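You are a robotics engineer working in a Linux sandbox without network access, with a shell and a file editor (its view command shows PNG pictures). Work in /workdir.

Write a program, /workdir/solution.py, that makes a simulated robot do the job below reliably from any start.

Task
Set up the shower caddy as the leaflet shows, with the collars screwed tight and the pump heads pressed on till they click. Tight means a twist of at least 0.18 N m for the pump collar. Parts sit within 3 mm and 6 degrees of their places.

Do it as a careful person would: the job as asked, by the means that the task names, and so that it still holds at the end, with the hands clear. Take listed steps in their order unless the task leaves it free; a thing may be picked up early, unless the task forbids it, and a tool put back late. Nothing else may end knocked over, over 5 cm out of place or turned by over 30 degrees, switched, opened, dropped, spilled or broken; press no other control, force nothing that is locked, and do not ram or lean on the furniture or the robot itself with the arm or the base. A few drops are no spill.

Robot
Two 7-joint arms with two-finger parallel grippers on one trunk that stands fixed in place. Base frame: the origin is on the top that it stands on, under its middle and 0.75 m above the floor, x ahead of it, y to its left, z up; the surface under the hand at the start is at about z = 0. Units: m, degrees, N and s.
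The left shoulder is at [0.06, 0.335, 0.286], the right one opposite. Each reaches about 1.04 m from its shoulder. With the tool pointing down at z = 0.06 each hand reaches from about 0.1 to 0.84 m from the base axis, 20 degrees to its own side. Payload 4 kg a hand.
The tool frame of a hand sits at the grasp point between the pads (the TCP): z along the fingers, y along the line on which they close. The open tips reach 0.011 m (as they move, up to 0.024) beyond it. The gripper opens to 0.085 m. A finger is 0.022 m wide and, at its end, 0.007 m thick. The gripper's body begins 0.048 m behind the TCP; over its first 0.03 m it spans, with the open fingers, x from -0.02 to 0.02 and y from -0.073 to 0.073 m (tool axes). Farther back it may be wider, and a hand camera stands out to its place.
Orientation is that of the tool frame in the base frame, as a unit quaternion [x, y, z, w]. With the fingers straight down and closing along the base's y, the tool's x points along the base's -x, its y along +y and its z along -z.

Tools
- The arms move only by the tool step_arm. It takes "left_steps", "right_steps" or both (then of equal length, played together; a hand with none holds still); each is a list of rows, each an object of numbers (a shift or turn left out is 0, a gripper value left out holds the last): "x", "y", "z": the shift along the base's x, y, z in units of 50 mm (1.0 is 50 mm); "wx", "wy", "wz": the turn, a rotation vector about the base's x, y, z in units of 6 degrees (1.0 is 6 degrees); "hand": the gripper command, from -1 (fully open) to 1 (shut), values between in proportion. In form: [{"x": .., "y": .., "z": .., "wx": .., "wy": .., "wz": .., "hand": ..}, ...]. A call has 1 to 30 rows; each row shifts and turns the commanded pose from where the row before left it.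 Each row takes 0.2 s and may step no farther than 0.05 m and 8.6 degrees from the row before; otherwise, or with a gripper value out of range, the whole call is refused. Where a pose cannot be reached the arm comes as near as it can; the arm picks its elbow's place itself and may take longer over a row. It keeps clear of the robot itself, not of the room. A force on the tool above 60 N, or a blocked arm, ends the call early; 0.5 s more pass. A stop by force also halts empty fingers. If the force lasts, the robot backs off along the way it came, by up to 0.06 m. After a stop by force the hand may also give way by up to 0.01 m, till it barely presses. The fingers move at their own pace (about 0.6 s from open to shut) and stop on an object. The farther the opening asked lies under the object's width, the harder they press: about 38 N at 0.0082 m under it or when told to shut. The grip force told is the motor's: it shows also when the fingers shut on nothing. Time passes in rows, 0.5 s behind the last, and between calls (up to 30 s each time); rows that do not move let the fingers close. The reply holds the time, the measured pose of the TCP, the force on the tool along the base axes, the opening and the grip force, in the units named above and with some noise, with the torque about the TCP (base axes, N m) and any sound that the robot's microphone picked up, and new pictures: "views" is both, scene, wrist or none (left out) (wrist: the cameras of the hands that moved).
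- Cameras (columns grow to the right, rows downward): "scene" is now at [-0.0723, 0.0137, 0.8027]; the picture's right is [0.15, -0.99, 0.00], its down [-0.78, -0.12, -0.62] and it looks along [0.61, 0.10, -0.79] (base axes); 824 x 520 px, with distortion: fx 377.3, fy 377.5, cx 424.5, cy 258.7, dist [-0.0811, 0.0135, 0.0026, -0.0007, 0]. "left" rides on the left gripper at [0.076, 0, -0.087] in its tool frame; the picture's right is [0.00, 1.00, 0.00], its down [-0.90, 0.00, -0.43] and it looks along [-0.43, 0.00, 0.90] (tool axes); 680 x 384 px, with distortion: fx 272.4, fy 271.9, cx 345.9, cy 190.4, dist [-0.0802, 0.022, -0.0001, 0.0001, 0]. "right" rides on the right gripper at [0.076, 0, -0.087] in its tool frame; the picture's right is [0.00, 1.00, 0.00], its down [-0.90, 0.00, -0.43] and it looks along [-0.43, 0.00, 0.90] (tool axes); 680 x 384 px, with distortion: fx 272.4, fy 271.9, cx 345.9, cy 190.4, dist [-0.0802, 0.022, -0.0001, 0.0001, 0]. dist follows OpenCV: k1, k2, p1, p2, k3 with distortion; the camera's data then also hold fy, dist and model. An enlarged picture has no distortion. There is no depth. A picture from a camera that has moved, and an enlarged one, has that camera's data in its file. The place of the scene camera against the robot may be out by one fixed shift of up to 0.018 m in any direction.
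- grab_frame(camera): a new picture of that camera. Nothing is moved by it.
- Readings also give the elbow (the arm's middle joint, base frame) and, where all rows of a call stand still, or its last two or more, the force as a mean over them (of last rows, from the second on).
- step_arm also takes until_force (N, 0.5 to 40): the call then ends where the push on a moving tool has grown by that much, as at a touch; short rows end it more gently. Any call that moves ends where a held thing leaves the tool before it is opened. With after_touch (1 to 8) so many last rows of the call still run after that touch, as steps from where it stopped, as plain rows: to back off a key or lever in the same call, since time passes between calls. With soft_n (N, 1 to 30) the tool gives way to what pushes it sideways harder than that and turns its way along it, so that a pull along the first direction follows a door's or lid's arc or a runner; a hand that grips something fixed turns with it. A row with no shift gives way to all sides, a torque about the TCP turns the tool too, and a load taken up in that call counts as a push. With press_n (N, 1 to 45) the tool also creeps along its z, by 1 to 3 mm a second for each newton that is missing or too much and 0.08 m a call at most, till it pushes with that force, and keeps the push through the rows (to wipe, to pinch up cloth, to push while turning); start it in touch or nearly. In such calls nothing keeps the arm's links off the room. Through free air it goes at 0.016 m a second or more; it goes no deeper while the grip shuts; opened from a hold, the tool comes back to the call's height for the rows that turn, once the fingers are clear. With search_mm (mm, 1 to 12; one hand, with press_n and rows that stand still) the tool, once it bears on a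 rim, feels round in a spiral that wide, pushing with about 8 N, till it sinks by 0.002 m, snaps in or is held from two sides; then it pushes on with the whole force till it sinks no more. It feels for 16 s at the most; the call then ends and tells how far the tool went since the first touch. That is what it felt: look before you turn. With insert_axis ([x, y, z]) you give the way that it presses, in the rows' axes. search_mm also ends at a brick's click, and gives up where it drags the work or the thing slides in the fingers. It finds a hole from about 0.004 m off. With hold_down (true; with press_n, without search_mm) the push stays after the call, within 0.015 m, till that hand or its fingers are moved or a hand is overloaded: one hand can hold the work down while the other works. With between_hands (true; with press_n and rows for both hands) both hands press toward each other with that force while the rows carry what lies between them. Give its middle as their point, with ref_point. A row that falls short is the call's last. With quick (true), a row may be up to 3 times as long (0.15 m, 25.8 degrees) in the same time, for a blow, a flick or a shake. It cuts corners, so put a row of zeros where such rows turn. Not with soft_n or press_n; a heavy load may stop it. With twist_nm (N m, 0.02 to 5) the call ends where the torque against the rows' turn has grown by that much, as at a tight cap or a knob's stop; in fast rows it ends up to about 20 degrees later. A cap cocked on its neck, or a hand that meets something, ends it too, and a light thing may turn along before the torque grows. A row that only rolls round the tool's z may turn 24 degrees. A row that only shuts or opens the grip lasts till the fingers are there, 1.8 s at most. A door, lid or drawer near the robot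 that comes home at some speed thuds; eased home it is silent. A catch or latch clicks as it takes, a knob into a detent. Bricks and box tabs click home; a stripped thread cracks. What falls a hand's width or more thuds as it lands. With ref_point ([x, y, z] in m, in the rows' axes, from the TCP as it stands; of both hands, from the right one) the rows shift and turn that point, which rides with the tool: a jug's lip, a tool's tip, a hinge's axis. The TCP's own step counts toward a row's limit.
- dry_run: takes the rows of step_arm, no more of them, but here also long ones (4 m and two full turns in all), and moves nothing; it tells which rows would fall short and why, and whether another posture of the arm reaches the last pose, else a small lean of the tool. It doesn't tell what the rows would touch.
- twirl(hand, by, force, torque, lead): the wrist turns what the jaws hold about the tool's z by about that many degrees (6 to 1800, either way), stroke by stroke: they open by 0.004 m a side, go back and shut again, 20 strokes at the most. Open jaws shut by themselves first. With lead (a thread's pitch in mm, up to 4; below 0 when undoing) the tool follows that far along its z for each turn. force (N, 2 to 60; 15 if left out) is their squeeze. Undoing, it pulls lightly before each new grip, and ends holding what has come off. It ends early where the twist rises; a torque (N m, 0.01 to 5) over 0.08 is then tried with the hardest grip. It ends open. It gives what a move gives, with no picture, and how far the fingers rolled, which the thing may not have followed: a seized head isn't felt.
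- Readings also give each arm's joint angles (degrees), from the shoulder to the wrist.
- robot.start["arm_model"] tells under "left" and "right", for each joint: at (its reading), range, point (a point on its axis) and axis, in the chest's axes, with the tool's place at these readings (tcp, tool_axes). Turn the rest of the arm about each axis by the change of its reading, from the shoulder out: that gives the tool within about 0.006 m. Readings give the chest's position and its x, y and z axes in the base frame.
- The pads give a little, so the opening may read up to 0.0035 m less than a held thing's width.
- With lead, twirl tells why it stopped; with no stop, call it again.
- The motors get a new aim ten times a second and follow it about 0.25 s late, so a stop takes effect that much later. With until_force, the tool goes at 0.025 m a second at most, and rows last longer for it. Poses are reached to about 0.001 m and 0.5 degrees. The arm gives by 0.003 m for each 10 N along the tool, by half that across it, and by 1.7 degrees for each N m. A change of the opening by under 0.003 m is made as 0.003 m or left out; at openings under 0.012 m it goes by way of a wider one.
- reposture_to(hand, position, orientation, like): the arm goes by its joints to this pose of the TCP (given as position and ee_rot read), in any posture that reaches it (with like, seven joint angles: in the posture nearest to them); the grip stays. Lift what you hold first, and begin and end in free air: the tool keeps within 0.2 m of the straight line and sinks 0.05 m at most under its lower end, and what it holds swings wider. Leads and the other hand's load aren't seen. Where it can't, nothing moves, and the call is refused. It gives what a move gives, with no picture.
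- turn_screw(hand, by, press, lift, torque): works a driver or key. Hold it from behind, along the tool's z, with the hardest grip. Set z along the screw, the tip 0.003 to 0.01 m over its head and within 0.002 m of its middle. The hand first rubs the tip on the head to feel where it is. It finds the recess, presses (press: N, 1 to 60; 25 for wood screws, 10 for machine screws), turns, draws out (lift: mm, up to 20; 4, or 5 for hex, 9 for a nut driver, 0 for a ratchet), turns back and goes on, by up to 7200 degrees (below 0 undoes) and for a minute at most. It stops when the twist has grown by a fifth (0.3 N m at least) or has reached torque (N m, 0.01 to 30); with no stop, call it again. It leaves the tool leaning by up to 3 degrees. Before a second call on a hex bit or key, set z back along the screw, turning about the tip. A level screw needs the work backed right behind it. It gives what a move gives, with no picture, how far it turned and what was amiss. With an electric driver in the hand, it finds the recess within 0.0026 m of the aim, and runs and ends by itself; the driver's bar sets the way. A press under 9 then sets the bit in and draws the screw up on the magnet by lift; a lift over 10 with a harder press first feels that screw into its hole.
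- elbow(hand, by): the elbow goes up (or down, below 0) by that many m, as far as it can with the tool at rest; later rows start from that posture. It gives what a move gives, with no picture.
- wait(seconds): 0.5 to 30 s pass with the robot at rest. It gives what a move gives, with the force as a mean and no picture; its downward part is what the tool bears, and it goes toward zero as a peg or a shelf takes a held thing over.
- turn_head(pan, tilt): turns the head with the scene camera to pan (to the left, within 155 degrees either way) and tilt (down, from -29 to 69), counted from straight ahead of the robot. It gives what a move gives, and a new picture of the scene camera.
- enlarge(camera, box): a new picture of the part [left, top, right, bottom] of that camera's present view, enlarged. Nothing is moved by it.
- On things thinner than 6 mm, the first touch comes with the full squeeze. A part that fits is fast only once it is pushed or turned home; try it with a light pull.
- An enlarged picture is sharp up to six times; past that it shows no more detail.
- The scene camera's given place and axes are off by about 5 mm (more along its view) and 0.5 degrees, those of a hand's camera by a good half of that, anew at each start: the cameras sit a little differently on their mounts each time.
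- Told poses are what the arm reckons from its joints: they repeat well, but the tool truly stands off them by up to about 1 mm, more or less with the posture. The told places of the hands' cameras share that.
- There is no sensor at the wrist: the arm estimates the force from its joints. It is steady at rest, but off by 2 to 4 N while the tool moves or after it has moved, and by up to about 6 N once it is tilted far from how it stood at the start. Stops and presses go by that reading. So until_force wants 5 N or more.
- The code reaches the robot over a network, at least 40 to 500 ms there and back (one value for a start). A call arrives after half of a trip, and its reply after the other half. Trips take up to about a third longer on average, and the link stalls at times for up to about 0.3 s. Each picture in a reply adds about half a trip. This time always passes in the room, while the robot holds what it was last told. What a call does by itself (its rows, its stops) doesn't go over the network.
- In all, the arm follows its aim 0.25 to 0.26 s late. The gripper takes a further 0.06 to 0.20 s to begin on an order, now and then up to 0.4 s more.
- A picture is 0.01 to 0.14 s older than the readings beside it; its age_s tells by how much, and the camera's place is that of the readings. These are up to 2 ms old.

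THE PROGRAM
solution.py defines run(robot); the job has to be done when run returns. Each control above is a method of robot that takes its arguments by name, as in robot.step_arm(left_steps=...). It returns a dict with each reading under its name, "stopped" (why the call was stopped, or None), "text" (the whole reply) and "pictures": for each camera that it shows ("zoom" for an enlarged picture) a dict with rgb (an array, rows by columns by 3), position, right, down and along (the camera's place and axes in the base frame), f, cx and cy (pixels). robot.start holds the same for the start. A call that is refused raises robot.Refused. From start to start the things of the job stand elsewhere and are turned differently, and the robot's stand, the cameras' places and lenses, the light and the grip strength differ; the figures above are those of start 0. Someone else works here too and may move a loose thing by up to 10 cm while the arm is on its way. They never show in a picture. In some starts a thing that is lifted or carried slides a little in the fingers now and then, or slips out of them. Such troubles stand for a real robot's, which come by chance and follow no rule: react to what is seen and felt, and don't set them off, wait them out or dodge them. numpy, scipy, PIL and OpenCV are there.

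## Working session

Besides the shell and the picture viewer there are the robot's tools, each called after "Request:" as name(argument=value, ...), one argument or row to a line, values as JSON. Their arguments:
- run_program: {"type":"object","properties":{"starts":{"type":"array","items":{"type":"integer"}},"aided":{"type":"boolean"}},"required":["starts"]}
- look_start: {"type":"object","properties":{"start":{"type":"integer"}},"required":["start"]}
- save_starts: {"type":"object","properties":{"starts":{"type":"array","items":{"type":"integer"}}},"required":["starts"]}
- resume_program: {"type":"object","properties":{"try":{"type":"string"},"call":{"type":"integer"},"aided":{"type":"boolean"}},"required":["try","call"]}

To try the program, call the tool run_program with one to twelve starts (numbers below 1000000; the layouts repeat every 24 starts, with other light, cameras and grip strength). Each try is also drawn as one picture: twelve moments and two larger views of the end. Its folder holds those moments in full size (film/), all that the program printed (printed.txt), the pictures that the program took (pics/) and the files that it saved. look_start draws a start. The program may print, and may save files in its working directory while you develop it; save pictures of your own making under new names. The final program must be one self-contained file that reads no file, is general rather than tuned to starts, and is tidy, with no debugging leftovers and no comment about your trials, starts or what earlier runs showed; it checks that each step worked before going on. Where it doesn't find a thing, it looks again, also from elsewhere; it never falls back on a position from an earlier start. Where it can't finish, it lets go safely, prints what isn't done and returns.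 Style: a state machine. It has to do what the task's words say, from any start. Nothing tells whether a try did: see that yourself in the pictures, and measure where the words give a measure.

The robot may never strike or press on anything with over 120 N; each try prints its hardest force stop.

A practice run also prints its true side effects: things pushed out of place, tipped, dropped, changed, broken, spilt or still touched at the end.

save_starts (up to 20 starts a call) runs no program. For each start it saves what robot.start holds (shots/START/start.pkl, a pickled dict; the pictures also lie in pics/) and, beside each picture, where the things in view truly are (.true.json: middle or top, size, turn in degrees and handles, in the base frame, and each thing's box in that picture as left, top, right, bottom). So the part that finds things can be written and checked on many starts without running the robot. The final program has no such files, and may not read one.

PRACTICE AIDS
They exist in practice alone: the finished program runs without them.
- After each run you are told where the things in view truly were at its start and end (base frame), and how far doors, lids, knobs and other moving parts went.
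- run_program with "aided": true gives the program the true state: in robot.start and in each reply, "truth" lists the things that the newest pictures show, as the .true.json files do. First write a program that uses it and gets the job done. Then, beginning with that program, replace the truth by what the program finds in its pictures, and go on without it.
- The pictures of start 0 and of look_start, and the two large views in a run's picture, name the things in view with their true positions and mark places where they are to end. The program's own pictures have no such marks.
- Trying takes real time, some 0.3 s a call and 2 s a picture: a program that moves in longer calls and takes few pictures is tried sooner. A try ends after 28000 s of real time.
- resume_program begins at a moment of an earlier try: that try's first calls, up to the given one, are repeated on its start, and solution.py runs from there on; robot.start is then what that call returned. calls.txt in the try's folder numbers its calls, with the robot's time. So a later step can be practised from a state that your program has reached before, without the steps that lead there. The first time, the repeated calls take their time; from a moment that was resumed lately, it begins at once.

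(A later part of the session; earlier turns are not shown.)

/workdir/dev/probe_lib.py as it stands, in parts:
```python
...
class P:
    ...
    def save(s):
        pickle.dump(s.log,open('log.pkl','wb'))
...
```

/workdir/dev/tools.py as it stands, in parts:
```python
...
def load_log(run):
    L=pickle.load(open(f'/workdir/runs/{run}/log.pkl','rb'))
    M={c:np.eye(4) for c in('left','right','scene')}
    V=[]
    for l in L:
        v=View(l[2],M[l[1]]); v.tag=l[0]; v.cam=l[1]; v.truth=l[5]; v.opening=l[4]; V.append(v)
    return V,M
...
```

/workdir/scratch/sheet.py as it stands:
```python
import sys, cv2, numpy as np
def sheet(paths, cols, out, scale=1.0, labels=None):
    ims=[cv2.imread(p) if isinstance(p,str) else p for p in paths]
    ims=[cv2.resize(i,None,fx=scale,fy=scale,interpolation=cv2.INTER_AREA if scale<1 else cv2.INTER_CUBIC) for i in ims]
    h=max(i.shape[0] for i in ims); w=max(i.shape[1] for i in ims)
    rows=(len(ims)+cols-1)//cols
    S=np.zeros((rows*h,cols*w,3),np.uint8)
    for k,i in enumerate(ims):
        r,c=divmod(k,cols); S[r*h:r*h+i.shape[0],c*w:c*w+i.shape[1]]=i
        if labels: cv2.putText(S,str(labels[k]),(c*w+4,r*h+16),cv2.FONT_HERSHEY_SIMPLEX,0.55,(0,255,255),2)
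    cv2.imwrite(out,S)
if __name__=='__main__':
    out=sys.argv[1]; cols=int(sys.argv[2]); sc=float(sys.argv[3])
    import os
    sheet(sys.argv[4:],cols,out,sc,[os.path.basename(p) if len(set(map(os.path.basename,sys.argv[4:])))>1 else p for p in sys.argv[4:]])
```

```bash
cd /workdir && cat src/a_geometry.py src/b_models.py
```

```text
import itertools
from dataclasses import dataclass, field

import cv2
import numpy as np
from scipy.spatial.transform import Rotation


# ----------------------------------------------------------------- geometry

MM = 0.001
X, Y, Z = np.eye(3)


def norm(v):
    return np.sqrt((np.asarray(v) ** 2).sum(-1))


def unit(v):
    return v / np.maximum(norm(v), 1e-12)[..., None]


def turn(axis, degrees):
    """Rotation matrix, or a stack of them, about a unit axis."""
    return Rotation.from_rotvec(np.radians(degrees)[..., None] * np.asarray(axis)).as_matrix()


def frame(position=(0, 0, 0), rotation=np.eye(3)):
    """Pose as a 4 x 4 matrix; stacks of positions and rotations give a stack."""
    position, rotation = np.asarray(position, float), np.asarray(rotation, float)
    pose = np.zeros(np.broadcast_shapes(position.shape[:-1], rotation.shape[:-2]) + (4, 4))
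    pose[..., :3, :3], pose[..., :3, 3], pose[..., 3, 3] = rotation, position, 1
    return pose


def at(x=0.0, y=0.0, z=0.0, yaw=0.0):
    """Pose from millimetres and degrees."""
    return frame(np.array([x, y, z]) * MM, turn(Z, yaw))


def inverse(pose):
    back = np.swapaxes(pose[..., :3, :3], -1, -2)
    return frame(-(back @ pose[..., :3, 3:])[..., 0], back)


def spin(pose, vectors):
    return vectors @ np.swapaxes(pose[..., :3, :3], -1, -2)


def apply(pose, points):
    return spin(pose, points) + (pose[..., None, :3, 3] if pose.ndim > 2 else pose[:3, 3])


def shifted(pose, by):
    return frame(pose[..., :3, 3] + by, pose[..., :3, :3])


def nudged(pose, twist):
    """The pose shifted by twist[:3] and turned about its origin by twist[3:], in base axes."""
    rotation = Rotation.from_rotvec(twist[..., 3:]).as_matrix()
    return frame(pose[..., :3, 3] + twist[..., :3], rotation @ pose[..., :3, :3])


def difference(to, start):
    """The twist that nudges start onto to."""
    rotation = Rotation.from_matrix(to[:3, :3] @ start[:3, :3].T)
    return np.r_[to[:3, 3] - start[:3, 3], rotation.as_rotvec()]


def angle_between(a, b):
    return np.degrees(np.arccos(np.clip((unit(a) * unit(b)).sum(-1), -1, 1)))


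def heading(vector):
    return np.degrees(np.arctan2(vector[..., 1], vector[..., 0]))


def wrapped(degrees):
    return (degrees + 180) % 360 - 180


def spaced(low, high, step):
    """Middles of equal cells, none longer than step."""
    count = max(1, int(np.ceil((high - low) / step - 1e-6)))
    return low + (np.arange(count) + 0.5) * (high - low) / count


class Solids:
    """A set of boxes and cylinders (about their z) for ray casting and clearance."""

    def __init__(self, poses=(), halves=(), rounds=()):
        self.poses = np.reshape(poses, (-1, 4, 4)).astype(float)
        self.halves = np.reshape(halves, (-1, 3)).astype(float)
        self.rounds = np.array(rounds, bool)

    def __add__(self, other):
        return Solids(np.concatenate([self.poses, other.poses]),
                      np.concatenate([self.halves, other.halves]),
                      np.concatenate([self.rounds, other.rounds]))

    def __len__(self):
        return len(self.poses)

    def moved(self, pose):
        return Solids(pose @ self.poses, self.halves, self.rounds)

    def grown(self, by):
        return Solids(self.poses, np.maximum(self.halves + by, 1e-5), self.rounds)

    def only(self, keep):
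        return Solids(self.poses[keep], self.halves[keep], self.rounds[keep])

    def distances(self, points):
        """Signed distances, solids by points."""
        local = np.abs(apply(inverse(self.poses), points))
        local[self.rounds, :, 0] = norm(local[self.rounds, :, :2])
        out = local - self.halves[:, None]
        out[self.rounds, :, 1] = -1
        return norm(np.maximum(out, 0)) + np.minimum(out.max(-1), 0)

    def near(self, points, reach):
        """Those that may come within reach of the points."""
        middle = (points.min(0) + points.max(0)) / 2
        return self.only(self.distances(middle[None])[:, 0] < norm(points - middle).max() + reach)

    def entries(self, eye, points):
        """Fraction of the way from eye to each point at which each solid is entered (inf: missed)."""
        back = inverse(self.poses)
        start, way = apply(back, eye[None]), spin(back, points - eye)
        way = np.where(np.abs(way) < 1e-9, 1e-9, way)
        side = np.sign(way) * self.halves[:, None]
        enter, leave = (-side - start) / way, (side - start) / way
        s, w = start[self.rounds, :, :2], way[self.rounds, :, :2]
        a, b = (w * w).sum(-1), (s * w).sum(-1)
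        gap = b * b - a * ((s * s).sum(-1) - self.halves[self.rounds, :1] ** 2)
        root = np.sqrt(np.maximum(gap, 0))
        enter[self.rounds, :, 0] = np.where(gap > 0, (-b - root) / a, np.inf)
        leave[self.rounds, :, 0] = (root - b) / a
        enter, leave = enter.max(-1), leave.min(-1)
        return np.where((enter < leave) & (enter > 0), enter, np.inf)

    def hide(self, eye, points):
        return (self.entries(eye, points) < 1).any(0)


class Shape:
    """A rigid model built in millimetres: solids, edge samples and coloured surface samples."""

    def __init__(self, colour=None, step=3.0):
        self.colour, self.step = colour, step
        self.solids = Solids()
        self.edges = np.zeros((0, 15))  # core point, tangent, two face normals, radius, owner, weight
        self.skin = np.zeros((0, 7))  # point, normal, area
        self.hull = np.zeros((0, 3))

    def add_edge(self, points, tangent, first, second, radius=0.0, weight=1.0):
        rows = np.zeros((len(points), 15))
        rows[:, :3], rows[:, 3:6], rows[:, 6:9], rows[:, 9:12] = points * MM, tangent, first, second
        rows[:, 12:] = radius * MM, len(self.solids) - 1, weight
        self.edges = np.vstack([self.edges, rows])

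    def add_skin(self, points, normal, area):
        rows = np.zeros((len(points), 7))
        rows[:, :3], rows[:, 3:6], rows[:, 6] = points * MM, normal, area
        self.skin = np.vstack([self.skin, rows])

    def box(self, size, middle, upright=0.0, level=0.0, axes=np.eye(3), drawn=True):
        """A box; upright and level are the radii of its z edges and of the others."""
        half, middle = np.array(size) / 2, np.array(middle, float)
        self.solids += Solids(frame(middle * MM, axes), half * MM, [False])
        corners = np.array(list(itertools.product((-1, 1), repeat=3)))
        self.hull = np.vstack([self.hull, (corners * (half - 0.4 * level) @ axes.T + middle) * MM])
        for i in range(3 if drawn else 0):
            j, k = (i + 1) % 3, (i + 2) % 3
            radius, trim = (upright, level) if i == 2 else (level, upright)
            run = spaced(trim - half[i], half[i] - trim, self.step)[:, None] * axes[:, i]
            for a, b in itertools.product((-1, 1), repeat=2):
                core = middle + a * (half[j] - radius) * axes[:, j] + b * (half[k] - radius) * axes[:, k]
                self.add_edge(core + run, axes[:, i], a * axes[:, j], b * axes[:, k], radius)
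            cells = np.array(list(itertools.product(*(spaced(-half[n], half[n], 2.5 * self.step) for n in (j, k)))))
            for a in (-1, 1):
                face = middle + a * half[i] * axes[:, i] + cells @ axes[:, [j, k]].T
                self.add_skin(face, a * axes[:, i], 4 * half[j] * half[k] / len(cells))
        return self

    def outline(self, size, middle, axes=np.eye(3), sunk=True):
        """The rim of a rectangular pocket, or the border of a label, on the last solid."""
        half = np.array(size) / 2
        for i, a in itertools.product((0, 1), (-1, 1)):
            run = spaced(-half[i], half[i], self.step)[:, None] * axes[:, i]
            points = np.array(middle) + a * half[1 - i] * axes[:, 1 - i] + run
            self.add_edge(points, axes[:, i], axes[:, 2], -a * axes[:, 1 - i] if sunk else axes[:, 2])
        local = np.abs((self.skin[:, :3] / MM - middle) @ axes)
        self.skin = self.skin[~(local < np.r_[half, 0.1]).all(1)]
        return self

    def circle(self, radius, middle, up, outward=1, axes=np.eye(3)):
        angles = spaced(0, 2 * np.pi, min(self.step / radius, 0.4))
        rim = np.c_[np.cos(angles), np.sin(angles)] @ axes[:, :2].T
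        self.add_edge(middle + radius * rim, np.cross(axes[:, 2], rim), outward * rim, up * axes[:, 2])
        return rim

    def cylinder(self, diameter, low, high, base=(0, 0, 0), axes=np.eye(3), rims=(-1, 1), drawn=True):
        radius, axis, base = diameter / 2, axes[:, 2], np.array(base, float)
        self.solids += Solids(frame((base + (low + high) / 2 * axis) * MM, axes),
                              np.array([radius, radius, (high - low) / 2]) * MM, [True])
        ring = spin(frame(rotation=axes), turn(Z, np.arange(0, 360, 30.0))[:, :, 0])
        for up, level in ((-1, low), (1, high)):
            self.hull = np.vstack([self.hull, (base + level * axis + radius * ring) * MM])
            if drawn and up in rims:
                self.circle(radius, base + level * axis, up, axes=axes)
                self.add_skin(base + level * axis + 0.7 * radius * ring, up * axis, np.pi * radius ** 2 / 12)
        if drawn:
            for side in (-1, 1):
                self.add_edge(base + spaced(low, high, self.step)[:, None] * axis, side * axis, 0, 0, radius)
            levels = spaced(low, high, 2.5 * self.step)
            for level in levels:
                self.add_skin(base + level * axis + radius * ring, ring,
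                              np.pi * diameter * (high - low) / 12 / len(levels))
        return self

    def bore(self, diameter, level, up):
        """The mouth of a hole along z in the last solid."""
        self.circle(diameter / 2, level * Z, up, outward=-1)
        return self

    def contour(self, pose, eye, edges=None):
        """Edge points, tangents and outward normals as seen from eye, with which face it and which are borders."""
        edges = self.edges if edges is None else edges
        core, along = apply(pose, edges[:, :3]), spin(pose, edges[:, 3:6])
        first, second, radius = spin(pose, edges[:, 6:9]), spin(pose, edges[:, 9:12]), edges[:, 12]
        ray = core - eye
        across = np.cross(along, ray)
        out = unit(across)
        out *= np.where((out * (first + second)).sum(-1) < 0, -1, 1)[..., None]
        sees = [(normal * ray).sum(-1) + radius <= 0 for normal in (first, second)]
        barrel = ~edges[:, 6:9].any(1)
        border = (sees[0] != sees[1]) | barrel
        swell = 1 / np.sqrt(np.maximum(1 - (radius / np.maximum(norm(across), 1e-6)) ** 2, 0.5))
        point = core + radius[:, None] * np.where(border[..., None], out * swell[..., None], unit(first + second))
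        facing = (border | sees[0] & (radius < 1.6 * MM)) & (norm(across) > 0.2 * norm(ray))
        return point, along, out, facing, border


# ------------------------------------------------------- models of the things

BOTTLE_X = (-128.2, -53.1, 22.0)  # caddy frame in mm: x toward the dish's end, the slots at -y
ROW_Y, SLOT_Y, BRUSH_X, DISH_X = 14.9, -36.2, 73.0, 128.1
CADDY_TOP = 30.0
ALONG_X = turn(Y, 90)


def caddy_shape():
    shape = Shape("grey").box((336, 108, CADDY_TOP - 2.5), (0, 0, CADDY_TOP / 2 + 1.25), upright=7.5)
    for x in BOTTLE_X:
        shape.outline((51.4, 51.4), (x, ROW_Y, CADDY_TOP)).outline((51.3, 4.6), (x, SLOT_Y, CADDY_TOP))
    return shape.outline((23.4, 33.5), (BRUSH_X, ROW_Y, CADDY_TOP)).outline((59.4, 86.5), (DISH_X, 0, CADDY_TOP))


def bottle_shape(colour):
    shape = Shape(colour).box((50, 50, 95), (0, 0, 47.5), 2.8, 2.8)
    for yaw in (0, 90, 180, 270):
        face = turn(Z, yaw) @ turn(X, 90)
        shape.outline((40.3, 40.3), 25 * face[:, 2] + 56 * Z, face, sunk=False)
    return shape.cylinder(25.2, 95, 111.4).bore(19.5, 111.4, 1)


def tube_shape():
    shape = Shape("white", 2).cylinder(24.3, 0, 2, rims=(1,))
    shape.cylinder(14, 2, 18).cylinder(9, 18, 26.8, rims=()).cylinder(7, 26.8, 35.4, rims=(1,))
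    return shape.cylinder(16.3, -31, 0, rims=()).cylinder(10, -37, -31, drawn=False).cylinder(5, -99.5, -40, rims=())


def collar_shape():
    shape = Shape("chrome", 2).cylinder(33.6, 0, 18.5).bore(14.7, 18.5, 1).bore(28.3, 0, -1)
    shape.skin = shape.skin[np.abs(shape.skin[:, 5]) > 0.5]
    return shape


def head_shape():
    shape = Shape("black", 2).cylinder(19.2, 0, 14, rims=(-1,)).cylinder(24, 15.8, 19.6)
    shape.edges = shape.edges[(shape.edges[:, 13] == 0) | (shape.edges[:, 11] >= 0)]
    shape.cylinder(5.8, 12, 27, (0, 0, 15.8), ALONG_X, rims=())
    return shape.cylinder(5.4, 0, 6, (26.5, 0, 15.8), turn(Y, 125), rims=(1,))


def plate_shape(colour):
    return Shape(colour, 2).box((50, 3.7, 34), (0, 0, 17), 0.6, 0.6)


def dish_shape():
    shape = Shape("white").box((58, 85, 22), (0, 0, 11), 3.9, 0.6).outline((50, 77.3), (0, 0, 22))
    shape.add_skin(np.array(list(itertools.product(spaced(-22, 22, 8), spaced(-36, 36, 8), [20]))), Z, 64)
    return shape


def grid_shape():
    shape = Shape("timber")
    for x in (-24, -8, 8, 24):
        shape.box((9.7, 85, 8), (x, 0, 11), 0.7, 0.7)
    for y in (-31.7, 31.7):
        shape.box((49, 11.5, 7), (0, y, 3.5), 0.7, 0.7)
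    return shape


def soap_shape():
    return Shape("green").box((44, 70, 22), (0, 0, 11), 3.7, 3.7)


def brush_shape():
    return Shape("timber").box((11, 32, 88), (0, 0, 44), 1.5, 1.5).box((21, 26, 73.5), (0, 0, 39.25))


def rack_shape():
    """The board with the rack for the tubes, the pegs for the heads and a holder; origin under the middle tube."""
    shape = Shape("wood", 5).box((270, 230, 10), (95, 0, 5)).box((40, 220, 8), (0, 0, 112))
    for y in (-106, 106):
        shape.box((40, 8, 98), (0, y, 59))
    for y in (-75, 0, 75):
        shape.cylinder(16, 10, 22, (125, y, 0), drawn=False)
    return shape.box((45, 35, 14), (195.3, 0, 17)).outline((35, 25), (195.3, 0, 24))


def tray_shape():
    """The board with the slots for the name plates; origin under the middle slot."""
    return Shape("wood", 5).box((270, 230, 12), (19.5, 0, 6), upright=6)


def leaflet_shape(lean=27.0):
    """Origin under the middle of the sheet's lower edge, x out of its printed side."""
    slope = turn(Y, -lean)
    shape = Shape("white", 10).box((2, 420, 297), 148.5 * slope[:, 2] + 2 * Z, axes=slope)
    shape.box((190, 420, 2), (-95, 0, 1))
    return shape.box((90, 270, 150), (-125, 0, 77), drawn=False)


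def tub_shape():
    return Shape("white", 8).box((312, 222, 75), (0, 0, 37.5), upright=22).outline((296, 206), (0, 0, 75))


# --------------------------------------------------------- model of the robot

OPEN = 0.085
PAD_LENGTH, PAD_WIDTH = 38.0, 22.0


def tip_reach(opening):
    """How far the fingertips stand beyond the TCP."""
    return (23.6 - 57.15 + np.sqrt(57.15 ** 2 - (opening / MM / 2 - 6.2) ** 2)) * MM


def hand_shape(opening):
    """Gripper, camera and wrist in the tool frame; the first two solids are the pads."""
    half, tip = opening / MM / 2, tip_reach(opening) / MM
    shape = Shape()

    def block(x, y, z):
        low, high = np.sort([x, y, z]).T
        shape.box(high - low, (low + high) / 2, drawn=False)

    def link(start, end, width):
        way = np.r_[0, np.subtract(end, start)]
        shape.box((width, 14, norm(way) + 12), np.r_[0, start] + way / 2,
                  axes=np.c_[X, np.cross(unit(way), X), unit(way)], drawn=False)

    for s in (-1, 1):
        block((-11, 11), (s * half, s * (half + 6.7)), (tip - PAD_LENGTH, tip))
    for s in (-1, 1):
        block((-8, 8), (s * (half + 6.7), s * (half + 13)), (tip - 46, tip - 6.5))
        block((-14, 14), (s * (half + 1), s * (half + 26)), (tip - 55, tip - 42))
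        link((s * (half + 25.5), tip - 51), (s * (54 + 0.22 * half), -68 - 0.013 * half ** 2), 28)
        link((s * (half + 7), tip - 46), (s * 12.7, -86), 39)
    block((-20, 20), (-25, 25), (-78, -48))
    block((-30, 30), (-45, 45), (-100, -76))
    block((-52, -36), (-20, 20), (-118, -85))
    shape.cylinder(77, -150, -86, drawn=False)
    block((62, 97), (-22, 22), (-116, -84))
    block((36, 66), (-10, 10), (-126, -100))
    block((30, 82), (-46, 46), (-185, -132))
    return shape.cylinder(86, -260, -150, drawn=False)


def pads_shape(opening):
    """The edges of the finger pads, a calibration target close to the hand camera."""
    half, tip = opening / MM / 2, tip_reach(opening) / MM
    shape = Shape(step=2)
    for side, (inner, outer) in itertools.product((-1, 1), ((0, 1.7), (1.7, 6.7))):
        middle = (0, side * (half + (inner + outer) / 2), tip - PAD_LENGTH / 2)
        shape.box((PAD_WIDTH, PAD_LENGTH, outer - inner), middle, upright=5, axes=turn(X, 90))
    shape.edges = shape.edges[shape.edges[:, 2] > (tip - 28) * MM]
    return shape


def surface_points(solids, steps):
    """Points all over the solids' surfaces, with the index of the solid that each lies on."""
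    points, owners = [], []
    for i, (pose, half, is_round, step) in enumerate(zip(solids.poses, solids.halves, solids.rounds, steps)):
        ticks = [np.linspace(-1, 1, int(np.ceil(2 * h / step)) + 1) for h in half]
        grid = np.stack(np.meshgrid(*ticks), -1).reshape(-1, 3)
        grid = grid[np.abs(grid).max(1) > 0.999]
        if is_round:
            grid[:, :2] = unit(grid[:, :2]) * np.abs(grid[:, :2]).max(1, keepdims=True)
        points.append(apply(pose, grid * half))
        owners.append(np.full(len(grid), i))
    return np.vstack(points), np.concatenate(owners)


class Kinematics:
    """Closed-form postures of one arm with the elbow in the upright plane through shoulder and wrist."""

    def __init__(self, name, start):
        model = start["arm_model"][name]
        joints = np.array(model["point"])
        self.side = 1 if name == "left" else -1
        self.shoulder = joints[1] + start["chest position"]
        self.upper, self.fore = norm(joints[3] - joints[1]), norm(joints[5] - joints[3])
        self.hand = norm(model["tcp"] - joints[5])

    def wrist(self, tools):
        return tools[..., :3, 3] - self.hand * tools[..., :3, 2]

    def solve(self, tools):
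        """Joint angles, and the least margin to a limit in degrees (below 0: out of reach)."""
        way = self.wrist(tools) - self.shoulder
        span, level = norm(way), norm(way[..., :2])
        a, b = self.upper, self.fore
        swing = heading(way) + self.side * np.degrees(0.0065 / np.maximum(level, 0.05))
        bend = np.degrees(np.arccos(np.clip((span ** 2 - a * a - b * b) / (2 * a * b), -1, 1)))
        lift = np.degrees(np.arctan2(level, way[..., 2])
                          - np.arccos(np.clip((a * a + span ** 2 - b * b) / (2 * a * span), -1, 1)))
        rest = np.swapaxes(turn(Z, swing) @ turn(Y, lift + bend), -1, -2) @ tools[..., :3, :3] @ turn(Z, 180)
        twist, fold = heading(rest[..., :, 2]), angle_between(rest[..., :, 2], Z)
        roll = heading(rest[..., 2, :] * (-1, 1, 1))
        joints = np.stack([-self.side * swing, lift, 0 * lift, bend, self.side * twist, fold, self.side * roll], -1)
        margin = np.min([bend - 14, 141 - bend, fold - 15, 113 - fold, 120 - np.abs(twist),
                         162 - np.abs(roll), 110 - np.abs(swing)], 0)
        return joints, margin

    def link_points(self, tool):
        """Points along the middle of the upper arm, the forearm and the wrist."""
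        joints, _ = self.solve(tool)
        elbow = self.shoulder + self.upper * (turn(Z, -self.side * joints[0]) @ turn(Y, joints[1]))[:, 2]
        wrist = self.wrist(tool)
        return np.vstack([np.linspace(self.shoulder, elbow, 8)[2:], np.linspace(elbow, wrist, 8),
                          [wrist + 0.04 * tool[:3, 2]]])


def sweep(start, end, extra_turns, fractions):
    """Poses along a straight move: the tool's z swings over directly, the roll may go the long way round."""
    swing = np.cross(start[:3, 2], end[:3, 2])
    swing = unit(swing) * np.radians(angle_between(start[:3, 2], end[:3, 2]))
    swung = Rotation.from_rotvec(swing).as_matrix() @ start[:3, :3]
    roll = heading(swung.T @ end[:3, 0]) + 360 * extra_turns
    rotations = Rotation.from_rotvec(fractions[:, None] * swing).as_matrix() @ start[:3, :3] @ turn(Z, roll * fractions)
    size = norm(end[:3, 3] - start[:3, 3]), np.hypot(roll, np.degrees(norm(swing)))
    return frame(start[:3, 3] + fractions[:, None] * (end[:3, 3] - start[:3, 3]), rotations), size


def paced(start, end, extra_turns=0, stride=0.048):
    """The poses of the rows of one straight move that starts and ends gently."""
    _, (length, angle) = sweep(start, end, extra_turns, np.ones(1))
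    need = max(length / stride, angle / 8.3)
    for count in itertools.count(1):
        speeds = np.minimum(1, 0.36 * np.minimum(np.arange(count) + 1, np.arange(count, 0, -1)))
        if speeds.sum() >= need:
            return sweep(start, end, extra_turns, np.cumsum(speeds) / speeds.sum())[0]


def as_rows(start, poses):
    rows = []
    for pose in poses:
        twist = difference(pose, start)
        values = np.r_[twist[:3] / 0.05, np.degrees(twist[3:]) / 6]
        rows.append(dict(zip(("x", "y", "z", "wx", "wy", "wz"), values.tolist())))
        start = pose
    return rows
```

```bash
cd /workdir && cat src/c_vision.py dev/base.py dev/tools.py dev/p4.py dev/probe_lib.py
```

```text
# ------------------------------------------------------------------- vision

class View:
    """One picture with its camera. mount is the shared, calibrated correction of that camera."""

    def __init__(self, picture, mount, hand_solids=Solids()):
        self.rgb = np.ascontiguousarray(picture["rgb"])
        left, _, right = np.linalg.svd(np.c_[picture["right"], picture["down"], picture["along"]])
        self.told = frame(picture["position"], left @ right)
        self.mount = mount
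        self.focal = np.array([picture["f"], picture.get("fy", picture["f"])])
        self.middle = np.array([picture["cx"], picture["cy"]])
        self.lens = np.array(picture.get("dist", np.zeros(5)), float)
        self.size = np.array(self.rgb.shape[1::-1])
        self.hand_solids = hand_solids
        self.cache = {}

    @property
    def pose(self):
        return self.told @ self.mount

    @property
    def eye(self):
        return self.pose[:3, 3]

    def project(self, points):
        """Pixel places and depths."""
        pose = self.pose
        local = (points - pose[:3, 3]) @ pose[:3, :3]
        depth = np.maximum(local[..., 2], 1e-3)
        flat = local[..., :2] / depth[..., None]
        if self.lens.any():
            k1, k2, p1, p2, _ = self.lens
            x, y = flat[..., 0], flat[..., 1]
            r2 = np.minimum(x * x + y * y, 4)
            flat = flat * (1 + r2 * (k1 + k2 * r2))[..., None] + np.stack(
                [2 * p1 * x * y + p2 * (r2 + 2 * x * x), p1 * (r2 + 2 * y * y) + 2 * p2 * x * y], -1)
        return flat * self.focal + self.middle, depth

    def rays(self, pixels):
        """Directions of unit depth through the pixels."""
        flat = ((pixels - self.middle) / self.focal).reshape(-1, 1, 2)
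        flat = cv2.undistortPoints(flat, np.eye(3), self.lens)[:, 0]
        return spin(self.pose, np.c_[flat, np.ones(len(flat))])

    def contains(self, pixels, margin=2):
        return ((pixels > margin) & (pixels < self.size - 1 - margin)).all(-1)

    def cached(self, key, make):
        if key not in self.cache:
            self.cache[key] = make()
        return self.cache[key]

    def slopes(self, blur):
        """Colour gradients along x and y, as step heights relative to the local brightness."""
        def make():
            smooth = cv2.GaussianBlur(self.rgb.astype(np.float32), (0, 0), blur)
            level = cv2.GaussianBlur(smooth.mean(2), (0, 0), 2 + 2 * blur)[..., None] + 30
            gain = np.float32(2.5 * np.hypot(blur, 1) / 8) / level
            return [cv2.Sobel(smooth, -1, *order) * gain for order in ((1, 0), (0, 1))]
        return self.cached(("slopes", blur), make)


def sample(image, pixels):
    """Bilinear values at a 2-D array of pixel places."""
    return cv2.remap(image, pixels.astype(np.float32), None, cv2.INTER_LINEAR, borderMode=cv2.BORDER_REPLICATE)


@dataclass
class Match:
    """Model edge points of one view with the picture's edges across them."""
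    points: np.ndarray
    normals: np.ndarray
    offsets: np.ndarray  # candidate places along each normal
    strengths: np.ndarray
    grain: np.ndarray  # size of a pixel at each point
    rows: np.ndarray

    def nearest(self, moved, width):
        """Offset and support of the most plausible edge, once the points have moved so far."""
        width = np.hypot(width, 0.6 * self.grain)[:, None]
        support = self.strengths * np.exp(-0.5 * ((self.offsets - moved[:, None]) / width) ** 2)
        best = support.argmax(1)[:, None]
        return np.take_along_axis(self.offsets, best, 1)[:, 0], np.take_along_axis(support, best, 1)[:, 0]


def match_edges(view, shape, pose, others, reach):
    """Search the picture across each visible model edge, up to reach to either side."""
    eye = view.eye
    point, along, out, facing, _ = shape.contour(pose, eye)
    pixel, depth = view.project(point)
    rows = np.flatnonzero(facing & view.contains(pixel, 4))
    if len(rows):
        own = shape.solids.moved(pose).grown(-0.3 * MM).entries(eye, point[rows]) < 1
        own[shape.edges[rows, 13].astype(int), np.arange(len(rows))] = False
        hiders = others + view.hand_solids
        hiders = hiders.near(np.vstack([eye, point[rows]]), 0)
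        rows = rows[~own.any(0) & ~hiders.hide(eye, point[rows])]
    if len(rows) < 4:
        return None
    point, out, pixel = point[rows], out[rows], pixel[rows]
    tangent = unit(view.project(point + 1e-4 * along[rows])[0] - pixel)
    normal = tangent[:, ::-1] * (1, -1)
    scale = ((view.project(point + 1e-4 * out)[0] - pixel) * normal).sum(1) / 1e-4
    normal, scale = normal * np.sign(scale)[:, None], np.abs(scale)
    span = max(reach * np.median(scale), 3.0)
    blur = 0.8 if span < 10 else 1.5 if span < 24 else 2.6
    steps = np.linspace(-span, span, 2 * int(np.ceil(span / (0.6 * blur))) + 1)
    places = pixel[:, None] + steps[:, None] * normal[:, None]
    gx, gy = (sample(image, places) for image in view.slopes(blur))
    crossing = norm(gx * normal[:, :1, None] + gy * normal[:, 1:, None])
    response = crossing - norm(gx * tangent[:, :1, None] + gy * tangent[:, 1:, None])
    before, here, after = crossing[:, :-2], crossing[:, 1:-1], crossing[:, 2:]
    peak = (here >= before) & (here > after)
    fine = np.where(peak, (before - after) / np.minimum(2 * (before - 2 * here + after), -1e-9), 0)
    height = np.clip(response[:, 1:-1] - 0.02, 0, None) * peak
    strengths = height / (height + 0.06) * (0.5 + 0.5 * height / (height.max(1, keepdims=True) + 1e-6))
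    offsets = (steps[1:-1] + fine * (steps[1] - steps[0])) / scale[:, None]
    return Match(point, out, offsets, strengths, 1 / scale, rows)


def levers(match, origin):
    """How a twist about origin moves the matched points along their normals."""
    return np.c_[match.normals, np.cross(match.points - origin, match.normals)]


def weights(match, support):
    return support / (np.hypot(0.5 * match.grain, 0.25 * MM) ** 2 * 4)


def refine(shape, pose, views, others, doubt, reaches=(6, 3, 1.5)):
    """Align the model's edges with all views. doubt: prior deviations (mm, degrees) about pose, in its axes."""
    axes = np.kron(np.eye(2), pose[:3, :3])
    prior = axes @ np.diag(np.r_[np.array(doubt[:3]) * MM, np.radians(doubt[3:])] ** -2) @ axes.T
    anchor, matches = pose, []
    for reach in np.array(reaches) * MM:
        matches = [m for m in (match_edges(v, shape, pose, others, reach) for v in views) if m]
        arms = [levers(m, pose[:3, 3]) for m in matches]
        twist, pull = np.zeros(6), prior @ difference(anchor, pose)
        for width in reach * np.array([0.6, 0.45, 0.3, 0.2, 0.2]):
            stiffness, force = prior.copy(), pull.copy()
            for match, arm in zip(matches, arms):
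                offset, support = match.nearest(arm @ twist, width)
                weighted = arm.T * weights(match, support)
                stiffness += weighted @ arm
                force += weighted @ offset
            twist = np.linalg.solve(stiffness, force)
        pose = nudged(pose, twist)
    return pose


def edge_support(shape, pose, views, others, width=0.6):
    """Mean support of the visible model edges, and how many views' worth of them there are."""
    matches = [m for m in (match_edges(v, shape, pose, others, 3 * width * MM) for v in views) if m]
    support = np.concatenate([[]] + [m.nearest(np.zeros(len(m.rows)), width * MM)[1] for m in matches])
    return support.sum() / (len(support) + 5), len(support) / (0.4 * len(shape.edges))


def calibrate(things, views, others, reaches=(8, 5, 3, 2, 1.5, 1.5)):
    """Fit the cameras' mounts together with (shape, pose) things that lie flat on the table."""
    mounts = list({id(v.mount): v.mount for v in views}.values())
    poses = [pose for _, pose in things]
    count = 6 * (len(poses) + len(mounts))
    flat = np.r_[1, 1, 0.3 * MM, np.radians([0.05, 0.05, 90])]
    loose = np.r_[np.full(3, 4 * MM), np.radians(np.full(3, 0.5))]
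    prior = np.r_[np.tile(flat, len(poses)), np.tile(loose, len(mounts))] ** -2
    for reach in np.array(reaches) * MM:
        state = np.concatenate([difference(pose, start) for pose, (_, start) in zip(poses, things)]
                               + [difference(mount, np.eye(4)) for mount in mounts])
        terms = []
        for (i, (shape, _)), view in itertools.product(enumerate(things), views):
            match = match_edges(view, shape, poses[i], others, reach)
            if match:
                arm = np.zeros((len(match.rows), count))
                j = len(poses) + [id(m) for m in mounts].index(id(view.mount))
                arm[:, 6 * i:6 * i + 6] = levers(match, poses[i][:3, 3])
                arm[:, 6 * j:6 * j + 6] = -levers(match, view.eye) @ np.kron(np.eye(2), view.told[:3, :3])
                terms.append((match, arm))
        step = np.zeros(count)
        for width in reach * np.array([0.6, 0.45, 0.3, 0.2, 0.2]):
            stiffness, force = np.diag(prior), -prior * state
            for match, arm in terms:
                offset, support = match.nearest(arm @ step, width)
                weighted = arm.T * weights(match, support) * 0.05
                stiffness += weighted @ arm
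                force += weighted @ offset
            step = np.linalg.solve(stiffness, force)
        poses = [nudged(pose, twist) for pose, twist in zip(poses, step.reshape(-1, 6))]
        for mount, twist in zip(mounts, step.reshape(-1, 6)[len(poses):]):
            mount[:] = nudged(mount, twist)
    return poses
import glob as _g
for _f in sorted(_g.glob('/workdir/src/*.py'))+['/workdir/dev/tools.py']:
    exec(compile(open(_f).read(),_f,'exec'))
import pickle,sys,glob
sys.path.insert(0,'/workdir/scratch')
from sheet import sheet
np.set_printoptions(precision=3,suppress=True,linewidth=160)
def load_log(run):
    L=pickle.load(open(f'/workdir/runs/{run}/log.pkl','rb'))
    M={c:np.eye(4) for c in('left','right','scene')}
    V=[]
    for l in L:
        v=View(l[2],M[l[1]]); v.tag=l[0]; v.cam=l[1]; v.truth=l[5]; v.opening=l[4]; V.append(v)
    return V,M
def draw(view,things,others=Solids(),scale=1,im=None,col=(0,255,0)):
    im=cv2.resize(view.rgb[...,::-1],None,fx=scale,fy=scale,interpolation=cv2.INTER_CUBIC) if im is None else im
    for shape,pose in things:
        m=match_edges(view,shape,pose,others,2*MM)
        if not m: continue
        sup=m.nearest(np.zeros(len(m.rows)),0.6*MM)[1]
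        for p,s in zip((view.project(m.points)[0]+.5)*scale-.5,sup):
            cv2.circle(im,(int(p[0]*16),int(p[1]*16)),14,col if s>0.3 else (0,0,255),-1,cv2.LINE_AA,4)
    return im
def pstr(p):
    return f"{(p[:3,3]*1000).round(1)} yaw {heading(p[:3,0]):.1f} tilt {angle_between(p[:3,2],Z):.1f}"
def fit_dims(make,dims,poses,viewsets,doubt,others=Solids(),reaches=(3,2,1.5,1.2,1.2),hold=(),cal=None):
    """make(**dims)->Shape; poses: list; viewsets: list of view lists"""
    keys=[k for k in dims if k not in hold]; dims=dict(dims)
    for reach in reaches:
        S=make(**dims)
        if cal: poses=cal(S,poses)
        else: poses=[refine(S,p,vs,others,doubt,(reach,)) for p,vs in zip(poses,viewsets)]
        S2=[]
        for k in keys:
            for e in(1e-3,-1e-3):
                t=make(**{**dims,k:dims[k]+e})
                if len(t.edges)==len(S.edges): break
            S2.append((t,e))
        n=len(keys)+6*len(poses); H=np.zeros((n,n)); g=np.zeros(n)
        H[:len(keys),:len(keys)]=np.eye(len(keys))/3.0**2
        for i,(p,vs) in enumerate(zip(poses,viewsets)):
            sl=slice(len(keys)+6*i,len(keys)+6*i+6); ax=np.kron(np.eye(2),p[:3,:3])
            H[sl,sl]+=ax@np.diag(np.r_[np.array(doubt[:3])*MM,np.radians(doubt[3:])]**-2)@ax.T
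            for v in vs:
                m=match_edges(v,S,p,others,reach*MM)
                if not m: continue
                A=np.zeros((len(m.rows),n)); A[:,sl]=levers(m,p[:3,3])
                for j,(t,e) in enumerate(S2):
                    if len(t.edges)==len(S.edges): A[:,j]=((t.contour(p,v.eye)[0][m.rows]-m.points)*m.normals).sum(1)/e
                A[:,:len(keys)]=np.clip(A[:,:len(keys)],-3e-3,3e-3)
                off,sup=m.nearest(np.zeros(len(m.rows)),reach*0.45*MM); W=A.T*weights(m,sup)
                H+=W@A; g+=W@off
        d=np.linalg.solve(H,g)
        for k,x in zip(keys,d): dims[k]+=x
        poses=[nudged(p,t) for p,t in zip(poses,d[len(keys):].reshape(-1,6))]
    sd=np.sqrt(np.diag(np.linalg.inv(H)))
    print(' '.join(f'{k}={dims[k]:.2f}({s:.2f})' for k,s in zip(keys,sd)))
    return dims,poses
import pickle,time
def run(robot):
    T=robot.start['truth']; st=robot.start; log=[]
    tubes=[t for t in T if t['name']=='pump tube']; plates=[t for t in T if t['name']=='name plate']
    cad=np.array([t for t in T if t['name']=='shower caddy'][0]['centre'])
    C={'left':np.mean([t['centre'] for t in tubes],0)+turn(Z,tubes[0]['yaw']-90)@[0.08,0,0],'right':np.mean([t['centre'] for t in plates],0)}
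    H=('left','right'); K={h:Kinematics(h,st) for h in H}
    rd=lambda r,h:frame(r[h+'_position'],Rotation.from_quat(r[h+'_ee_rot']).as_matrix())
    aim={h:rd(st,h) for h in H}; last=[st]
    mount={h:inverse(aim[h])@View(st['pictures'][h],np.eye(4)).told for h in H}
    def play(P):
        R={h:as_rows(aim[h],p) for h,p in P.items()}; n=max(map(len,R.values()))+1
        for h in R: R[h]+=[{}]*(n-len(R[h])); aim[h]=P[h][-1]
        for i in range(0,n,30):
            r=robot.step_arm(**{h+'_steps':R[h][i:i+30] for h in R})
            if r['stopped']: print(r['stopped'])
        last[0]=r
        return r
    def route(h,goal):
        for e in(0,1,-1):
            P=paced(aim[h],goal,e); q,m=K[h].solve(P)
            if m.min()>-5 and (len(q)<2 or np.abs(np.diff(q,axis=0)).max()<90): return P
    def keep(tag,cam,r,key):
        log.append((tag,cam,r['pictures'][key],(aim[cam][:3,3],aim[cam][:3,:3]) if cam!='scene' else None,last[0].get(cam+'_width'),r.get('truth'),mount.get(cam)))
    play({h:paced(aim[h],frame(np.r_[aim[h][:2,3],0.40],aim[h][:3,:3])) for h in H})
    home={h:frame((0.42,0.43*K[h].side,0.40),np.diag([1.,-1,-1])) for h in H}
    for h in H:
        r=robot.reposture_to(hand=h,position=home[h][:3,3].tolist(),orientation=Rotation.from_matrix(home[h][:3,:3]).as_quat().tolist(),like=K[h].solve(home[h])[0].tolist()); aim[h]=home[h]
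    keep('scene','scene',robot.turn_head(pan=0,tilt=56),'scene')
    dev=[]
    for h in H:
        done=[]
        for tgt,dist,half in[(cad,0.34,0.16),(C[h],0.40,0.17),(C[h],0.40,0.17),(cad,0.34,0.16),(C[h],0.40,0.17),(cad,0.34,0.16)]:
            tgt=np.r_[tgt[:2],0.03]; top=not any(norm(t-tgt)<0.01 for t,_ in done)
            A=np.array(list(itertools.product(range(0,360,20),(3,12,22) if top else (25,33),(0,90,180,270))),float)
            Rc=turn(Z,A[:,0])@turn(Y,180-A[:,1])@turn(Z,A[:,2]); cam=frame(tgt-dist*Rc[:,:,2],Rc); tool=cam@inverse(mount[h])
            q,m=K[h].solve(tool); cost=np.abs(q[:,6]-K[h].solve(aim[h])[0][6])/200+angle_between(tool[:,:3,2],-Z)/50+(A[:,1]/10 if top else 0)
            for t,c in done:
                if norm(t-tgt)<0.01:
                    cost+=3*np.exp(-(angle_between(cam[:,:3,2],c[:3,2])/28)**2)
                    if tgt[0]==cad[0]: cost+=3*np.exp(-(angle_between(cam[:,:3,0],c[:3,0])/70)**2)
            cost+=np.maximum(0,0.36-tool[:,0,3])*10
            cost[(m<3)|(tool[:,2,3]<0.22)|((tool[:,2,3]<0.30)&(tool[:,0,3]<0.3))]=1e9
            for i in np.argsort(cost)[:30]:
                P=route(h,tool[i])
                if cost[i]<1e8 and P is not None: break
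            else: print('no view',h); continue
            r=play({h:P}); done.append((tgt,cam[i]))
            dev.append((round(norm(rd(r,h)[:3,3]-aim[h][:3,3])*1000,1),round(r[h+'_joint angles'][2]),round(r[h+'_joint angles'][6]-q[i,6])))
            hh=half/dist*272; box=[int(max(0,346-hh*1.77)),int(max(0,190-hh)),int(min(680,346+hh*1.77)),int(min(384,190+hh))]
            keep('cal' if tgt[0]==cad[0] else 'board',h,robot.enlarge(camera=h,box=box),'zoom')
        keep('full',h,robot.grab_frame(camera=h),h)
        P=route(h,home[h])
        if P is not None: play({h:P})
    open('dev.txt','w').write(str(dev))
    pickle.dump(log,open('log.pkl','wb'))
import numpy as np, time, pickle, json
from scipy.spatial.transform import Rotation as Rot
np.set_printoptions(precision=4, suppress=True, linewidth=160)
def unit(v):
    v=np.asarray(v,float); return v/np.linalg.norm(v)
def rz(d): return Rot.from_euler('z',d,degrees=True).as_matrix()
DOWN=np.diag([-1.,1,-1])
CAM_P=np.array([0.076,0,-0.087])
CAM_R=np.array([[0,1,0],[-.9028,0,-.4301],[-.4301,0,.9028]]).T
class P:
    def __init__(s,robot):
        s.r=robot; s.last=robot.start; s.log=[]
        s.cmd={h:s.pose(h) for h in('left','right')}
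    def pose(s,h):
        return np.array(s.last[h+'_position']),Rot.from_quat(s.last[h+'_ee_rot']).as_matrix()
    def call(s,name,**k):
        t=time.time()
        r=getattr(s.r,name)(**k)
        if 'left_position' in r: s.last=r
        return r
    def rows(s,h,p,R,step=0.045,turn=8.0,hand=None,frm=None):
        p0,R0=frm or s.cmd[h]
        d=np.asarray(p)-p0; w=np.degrees(Rot.from_matrix(R@R0.T).as_rotvec())
        n=max(1,int(np.ceil(max(np.linalg.norm(d)/step,np.linalg.norm(w)/turn))))
        row=dict(zip(('x','y','z','wx','wy','wz'),map(float,np.r_[d/n/.05,w/n/6])))
        if hand is not None: row['hand']=hand
        return [dict(row) for _ in range(n)]
    def move(s,h,p,R=None,step=0.045,turn=8.0,hand=None,**k):
        if R is None: R=s.cmd[h][1]
        s.cmd[h]=s.pose(h)
        rows=s.rows(h,p,R,step,turn,hand)
        while rows:
            r=s.call('step_arm',**{h+'_steps':rows[:30]},**k); rows=rows[30:]
            if r['stopped']: print('STOP',r['stopped']); break
        s.cmd[h]=(np.array(p,float),R)
        q,Q=s.pose(h)
        if r['stopped']: print('move',h,np.array(p),'err',(q-p)*1000,np.degrees(Rot.from_matrix(Q@R.T).magnitude()).round(2),'q',s.last[h+'_joint angles'],'t',s.last['t'])
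        return r
    def campose(s,target,az,el,dist):
        """camera looks toward azimuth az, el degrees below level"""
        a=np.array([np.cos(np.radians(az))*np.cos(np.radians(el)),np.sin(np.radians(az))*np.cos(np.radians(el)),-np.sin(np.radians(el))])
        right=rz(az)@np.array([0,1.,0]); down=np.cross(a,right)
        Rc=np.c_[right,down,a]; R=Rc@CAM_R.T
        u,_,vt=np.linalg.svd(R); R=u@vt
        return np.asarray(target)-a*dist-R@CAM_P,R
    def zoom(s,h,pt,half,tag=''):
        p,R=s.pose(h); c=(R@CAM_R).T@(np.asarray(pt)-p-R@CAM_P)
        x,y=c[0]/c[2],c[1]/c[2]; k=1-0.08*(x*x+y*y)+0.022*(x*x+y*y)**2
        u,v=346+272.4*x*k,190+272*y*k; hh=half/c[2]*272; hw=hh*680/384
        box=[int(np.clip(u-hw,0,679)),int(np.clip(v-hh,0,383)),int(np.clip(u+hw,1,680)),int(np.clip(v+hh,1,384))]
        r=s.call('enlarge',camera=h,box=box)
        s.log.append((tag,h,r['pictures']['zoom'],s.pose(h),s.last[h+'_width'],r.get('truth')))
        return r
    def grab(s,h,tag=''):
        r=s.call('grab_frame',camera=h)
        s.log.append((tag,h,r['pictures'][h],s.pose(h) if h!='scene' else None,s.last[h+'_width'] if h!='scene' else None,r.get('truth')))
        return r
    def save(s):
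        pickle.dump(s.log,open('log.pkl','wb'))
def ry(d): return Rot.from_euler('y',d,degrees=True).as_matrix()
def ik(h,p,R):
    sg=1 if h=='left' else -1
    w=np.asarray(p)-0.3095*R[:,2]-np.array([.06,.3354*sg,.2856])
    d=np.linalg.norm(w); a,b=.4208,.3144
    if d>0.728 or d<0.25: return None
    az=np.degrees(np.arctan2(w[1],w[0])+sg*np.arcsin(.0065/max(np.hypot(w[0],w[1]),.02)))
    q4=np.degrees(np.arccos((d*d-a*a-b*b)/(2*a*b)))
    q2=np.degrees(np.arctan2(np.hypot(w[0],w[1]),w[2])-np.arccos((a*a+d*d-b*b)/(2*a*d)))
    M=(rz(az)@ry(q2+q4)).T@R@rz(180)
    q5,q6,q7=Rot.from_matrix(M).as_euler('ZYZ',degrees=True)
    q=np.array([-sg*az,q2,0,q4,sg*q5,q6,sg*q7])
    if q6>113 or abs(q7)>170 or abs(q5)>170 or abs(az)>170: return None
    return q
def goto(s,h,p,R):
    q=ik(h,p,R)
    if q is None: return False
    t0=s.last['t']
    try: r=s.call('reposture_to',hand=h,position=[float(x) for x in p],orientation=[float(x) for x in Rot.from_matrix(R).as_quat()],like=[float(x) for x in q])
    except s.r.Refused as e:
        print('refused',h,p,q,e); return False
    pp,RR=s.pose(h)
    if r["stopped"]: print('goto',h,np.round(p,3),'err',((pp-p)*1000).round(1),'q',q.round(),'dq',(np.array(r[h+'_joint angles'])-q).round(1),'dt',round(r['t']-t0,1),r['stopped'])
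    return True
def look(s,h,target,az,el,dist,zmin=0.25):
    best=None
    for roll in range(0,360,15) if el>80 else (0,180,90,270):
        p,R=s.campose(target,az,el,dist)
        a=R@CAM_R[:,2]; c=p+R@CAM_P
        R=Rot.from_rotvec(a*np.radians(roll)).as_matrix()@R; p=c-R@CAM_P
        q=ik(h,p,R)
        if q is None or p[2]<zmin or R[2,2]>-0.3: continue
        cost=abs(q[6])/180+(abs(np.sin(np.radians(roll)))*1.0)+R[2,2]*2
        if best is None or cost<best[0]: best=(cost,p,R)
    return best is not None and goto(s,h,best[1],best[2])
```

```bash
cd /workdir && for i in 1 2 3; do cat runs/008_start$i/dev.txt | sed 's/np.float64//g'; echo; done; ls runs/008_start0 runs/008_start0/film; cat runs/008_start0/calls.txt | cut -c1-110 | head -40; cat > scratch/s8.py <<'E'
exec(open('/workdir/dev/base.py').read())
run=sys.argv[1]
V,M=load_log(run)
print([(v.tag,v.cam,v.rgb.shape) for v in V])
ims=[cv2.resize(v.rgb,(680,385)) for v in V]
from PIL import Image
rows=[np.hstack(ims[i:i+3]+[np.zeros_like(ims[0])]*(3-len(ims[i:i+3]))) for i in range(0,len(ims),3)]
Image.fromarray(np.vstack(rows)).save('/workdir/scratch/o.png')
E
python3 scratch/s8.py 008_start1
```

```text
[((0.7), -20, -10), ((0.9), -8, 1), ((0.6), -12, -5), ((0.5), -48, -21), ((0.6), -44, 3), ((1.4), -5, -2), ((0.5), -20, -10), ((0.8), 0, 0), ((0.8), -4, -1), ((2.2), -44, -20), ((1.6), -33, 0), ((1.9), -2, -1)]
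[((1.2), -23, -13), ((0.4), -8, 1), ((0.8), -11, -4), ((1.0), -50, -24), ((1.1), -46, 0), ((1.6), -5, -2), ((0.7), -18, -6), ((0.7), 0, 0), ((1.4), -4, -2), ((1.5), -49, -17), ((1.3), -34, 5), ((2.2), -6, -3)]
[((0.4), -23, -13), ((1.1), -8, 0), ((1.1), -12, -4), ((1.0), -50, -24), ((1.0), -46, 0), ((1.6), -6, -2), ((0.2), -19, -7), ((0.2), -2, 0), ((0.4), -5, -2), ((1.1), -48, -18), ((0.7), -33, 4), ((2.1), -5, -2)]
runs/008_start0:
calls.txt
dev.txt
film
film.png
log.pkl
pics
printed.txt
solution.py

runs/008_start0/film:
00_0s.png
01_9s.png
02_17s.png
03_18s.png
04_25s.png
05_32s.png
06_48s.png
07_54s.png
08_61s.png
09_66s.png
10_72s.png
11_75s.png
1 1.9 s step_arm
2 9.2 s reposture_to
3 16.6 s reposture_to
4 17.9 s turn_head
5 21.4 s step_arm
6 21.7 s enlarge
7 24.5 s step_arm
8 24.8 s enlarge
9 27.1 s step_arm
10 27.3 s enlarge
11 32.1 s step_arm
12 32.4 s enlarge
13 39.2 s step_arm
14 40.4 s step_arm
15 40.6 s enlarge
16 43.5 s step_arm
17 43.8 s enlarge
18 44.1 s grab_frame
19 47.6 s step_arm
20 50.8 s step_arm
21 51.1 s enlarge
22 53.7 s step_arm
23 54.0 s enlarge
24 58.0 s step_arm
25 58.3 s enlarge
26 61.3 s step_arm
27 61.6 s enlarge
28 66.4 s step_arm
29 66.7 s enlarge
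30 71.6 s step_arm
31 71.8 s enlarge
32 72.2 s grab_frame
33 75.3 s step_arm
[('scene', 'scene', (520, 824, 3)), ('cal', 'left', (385, 680, 3)), ('board', 'left', (385, 680, 3)), ('board', 'left', (385, 680, 3)), ('cal', 'left', (385, 680, 3)), ('board', 'left', (385, 680, 3)), ('cal', 'left', (385, 680, 3)), ('full', 'left', (384, 680, 3)), ('cal', 'right', (385, 680, 3)), ('board', 'right', (385, 680, 3)), ('board', 'right', (385, 680, 3)), ('cal', 'right', (385, 680, 3)), ('board', 'right', (385, 680, 3)), ('cal', 'right', (385, 680, 3)), ('full', 'right', (384, 680, 3))]
```

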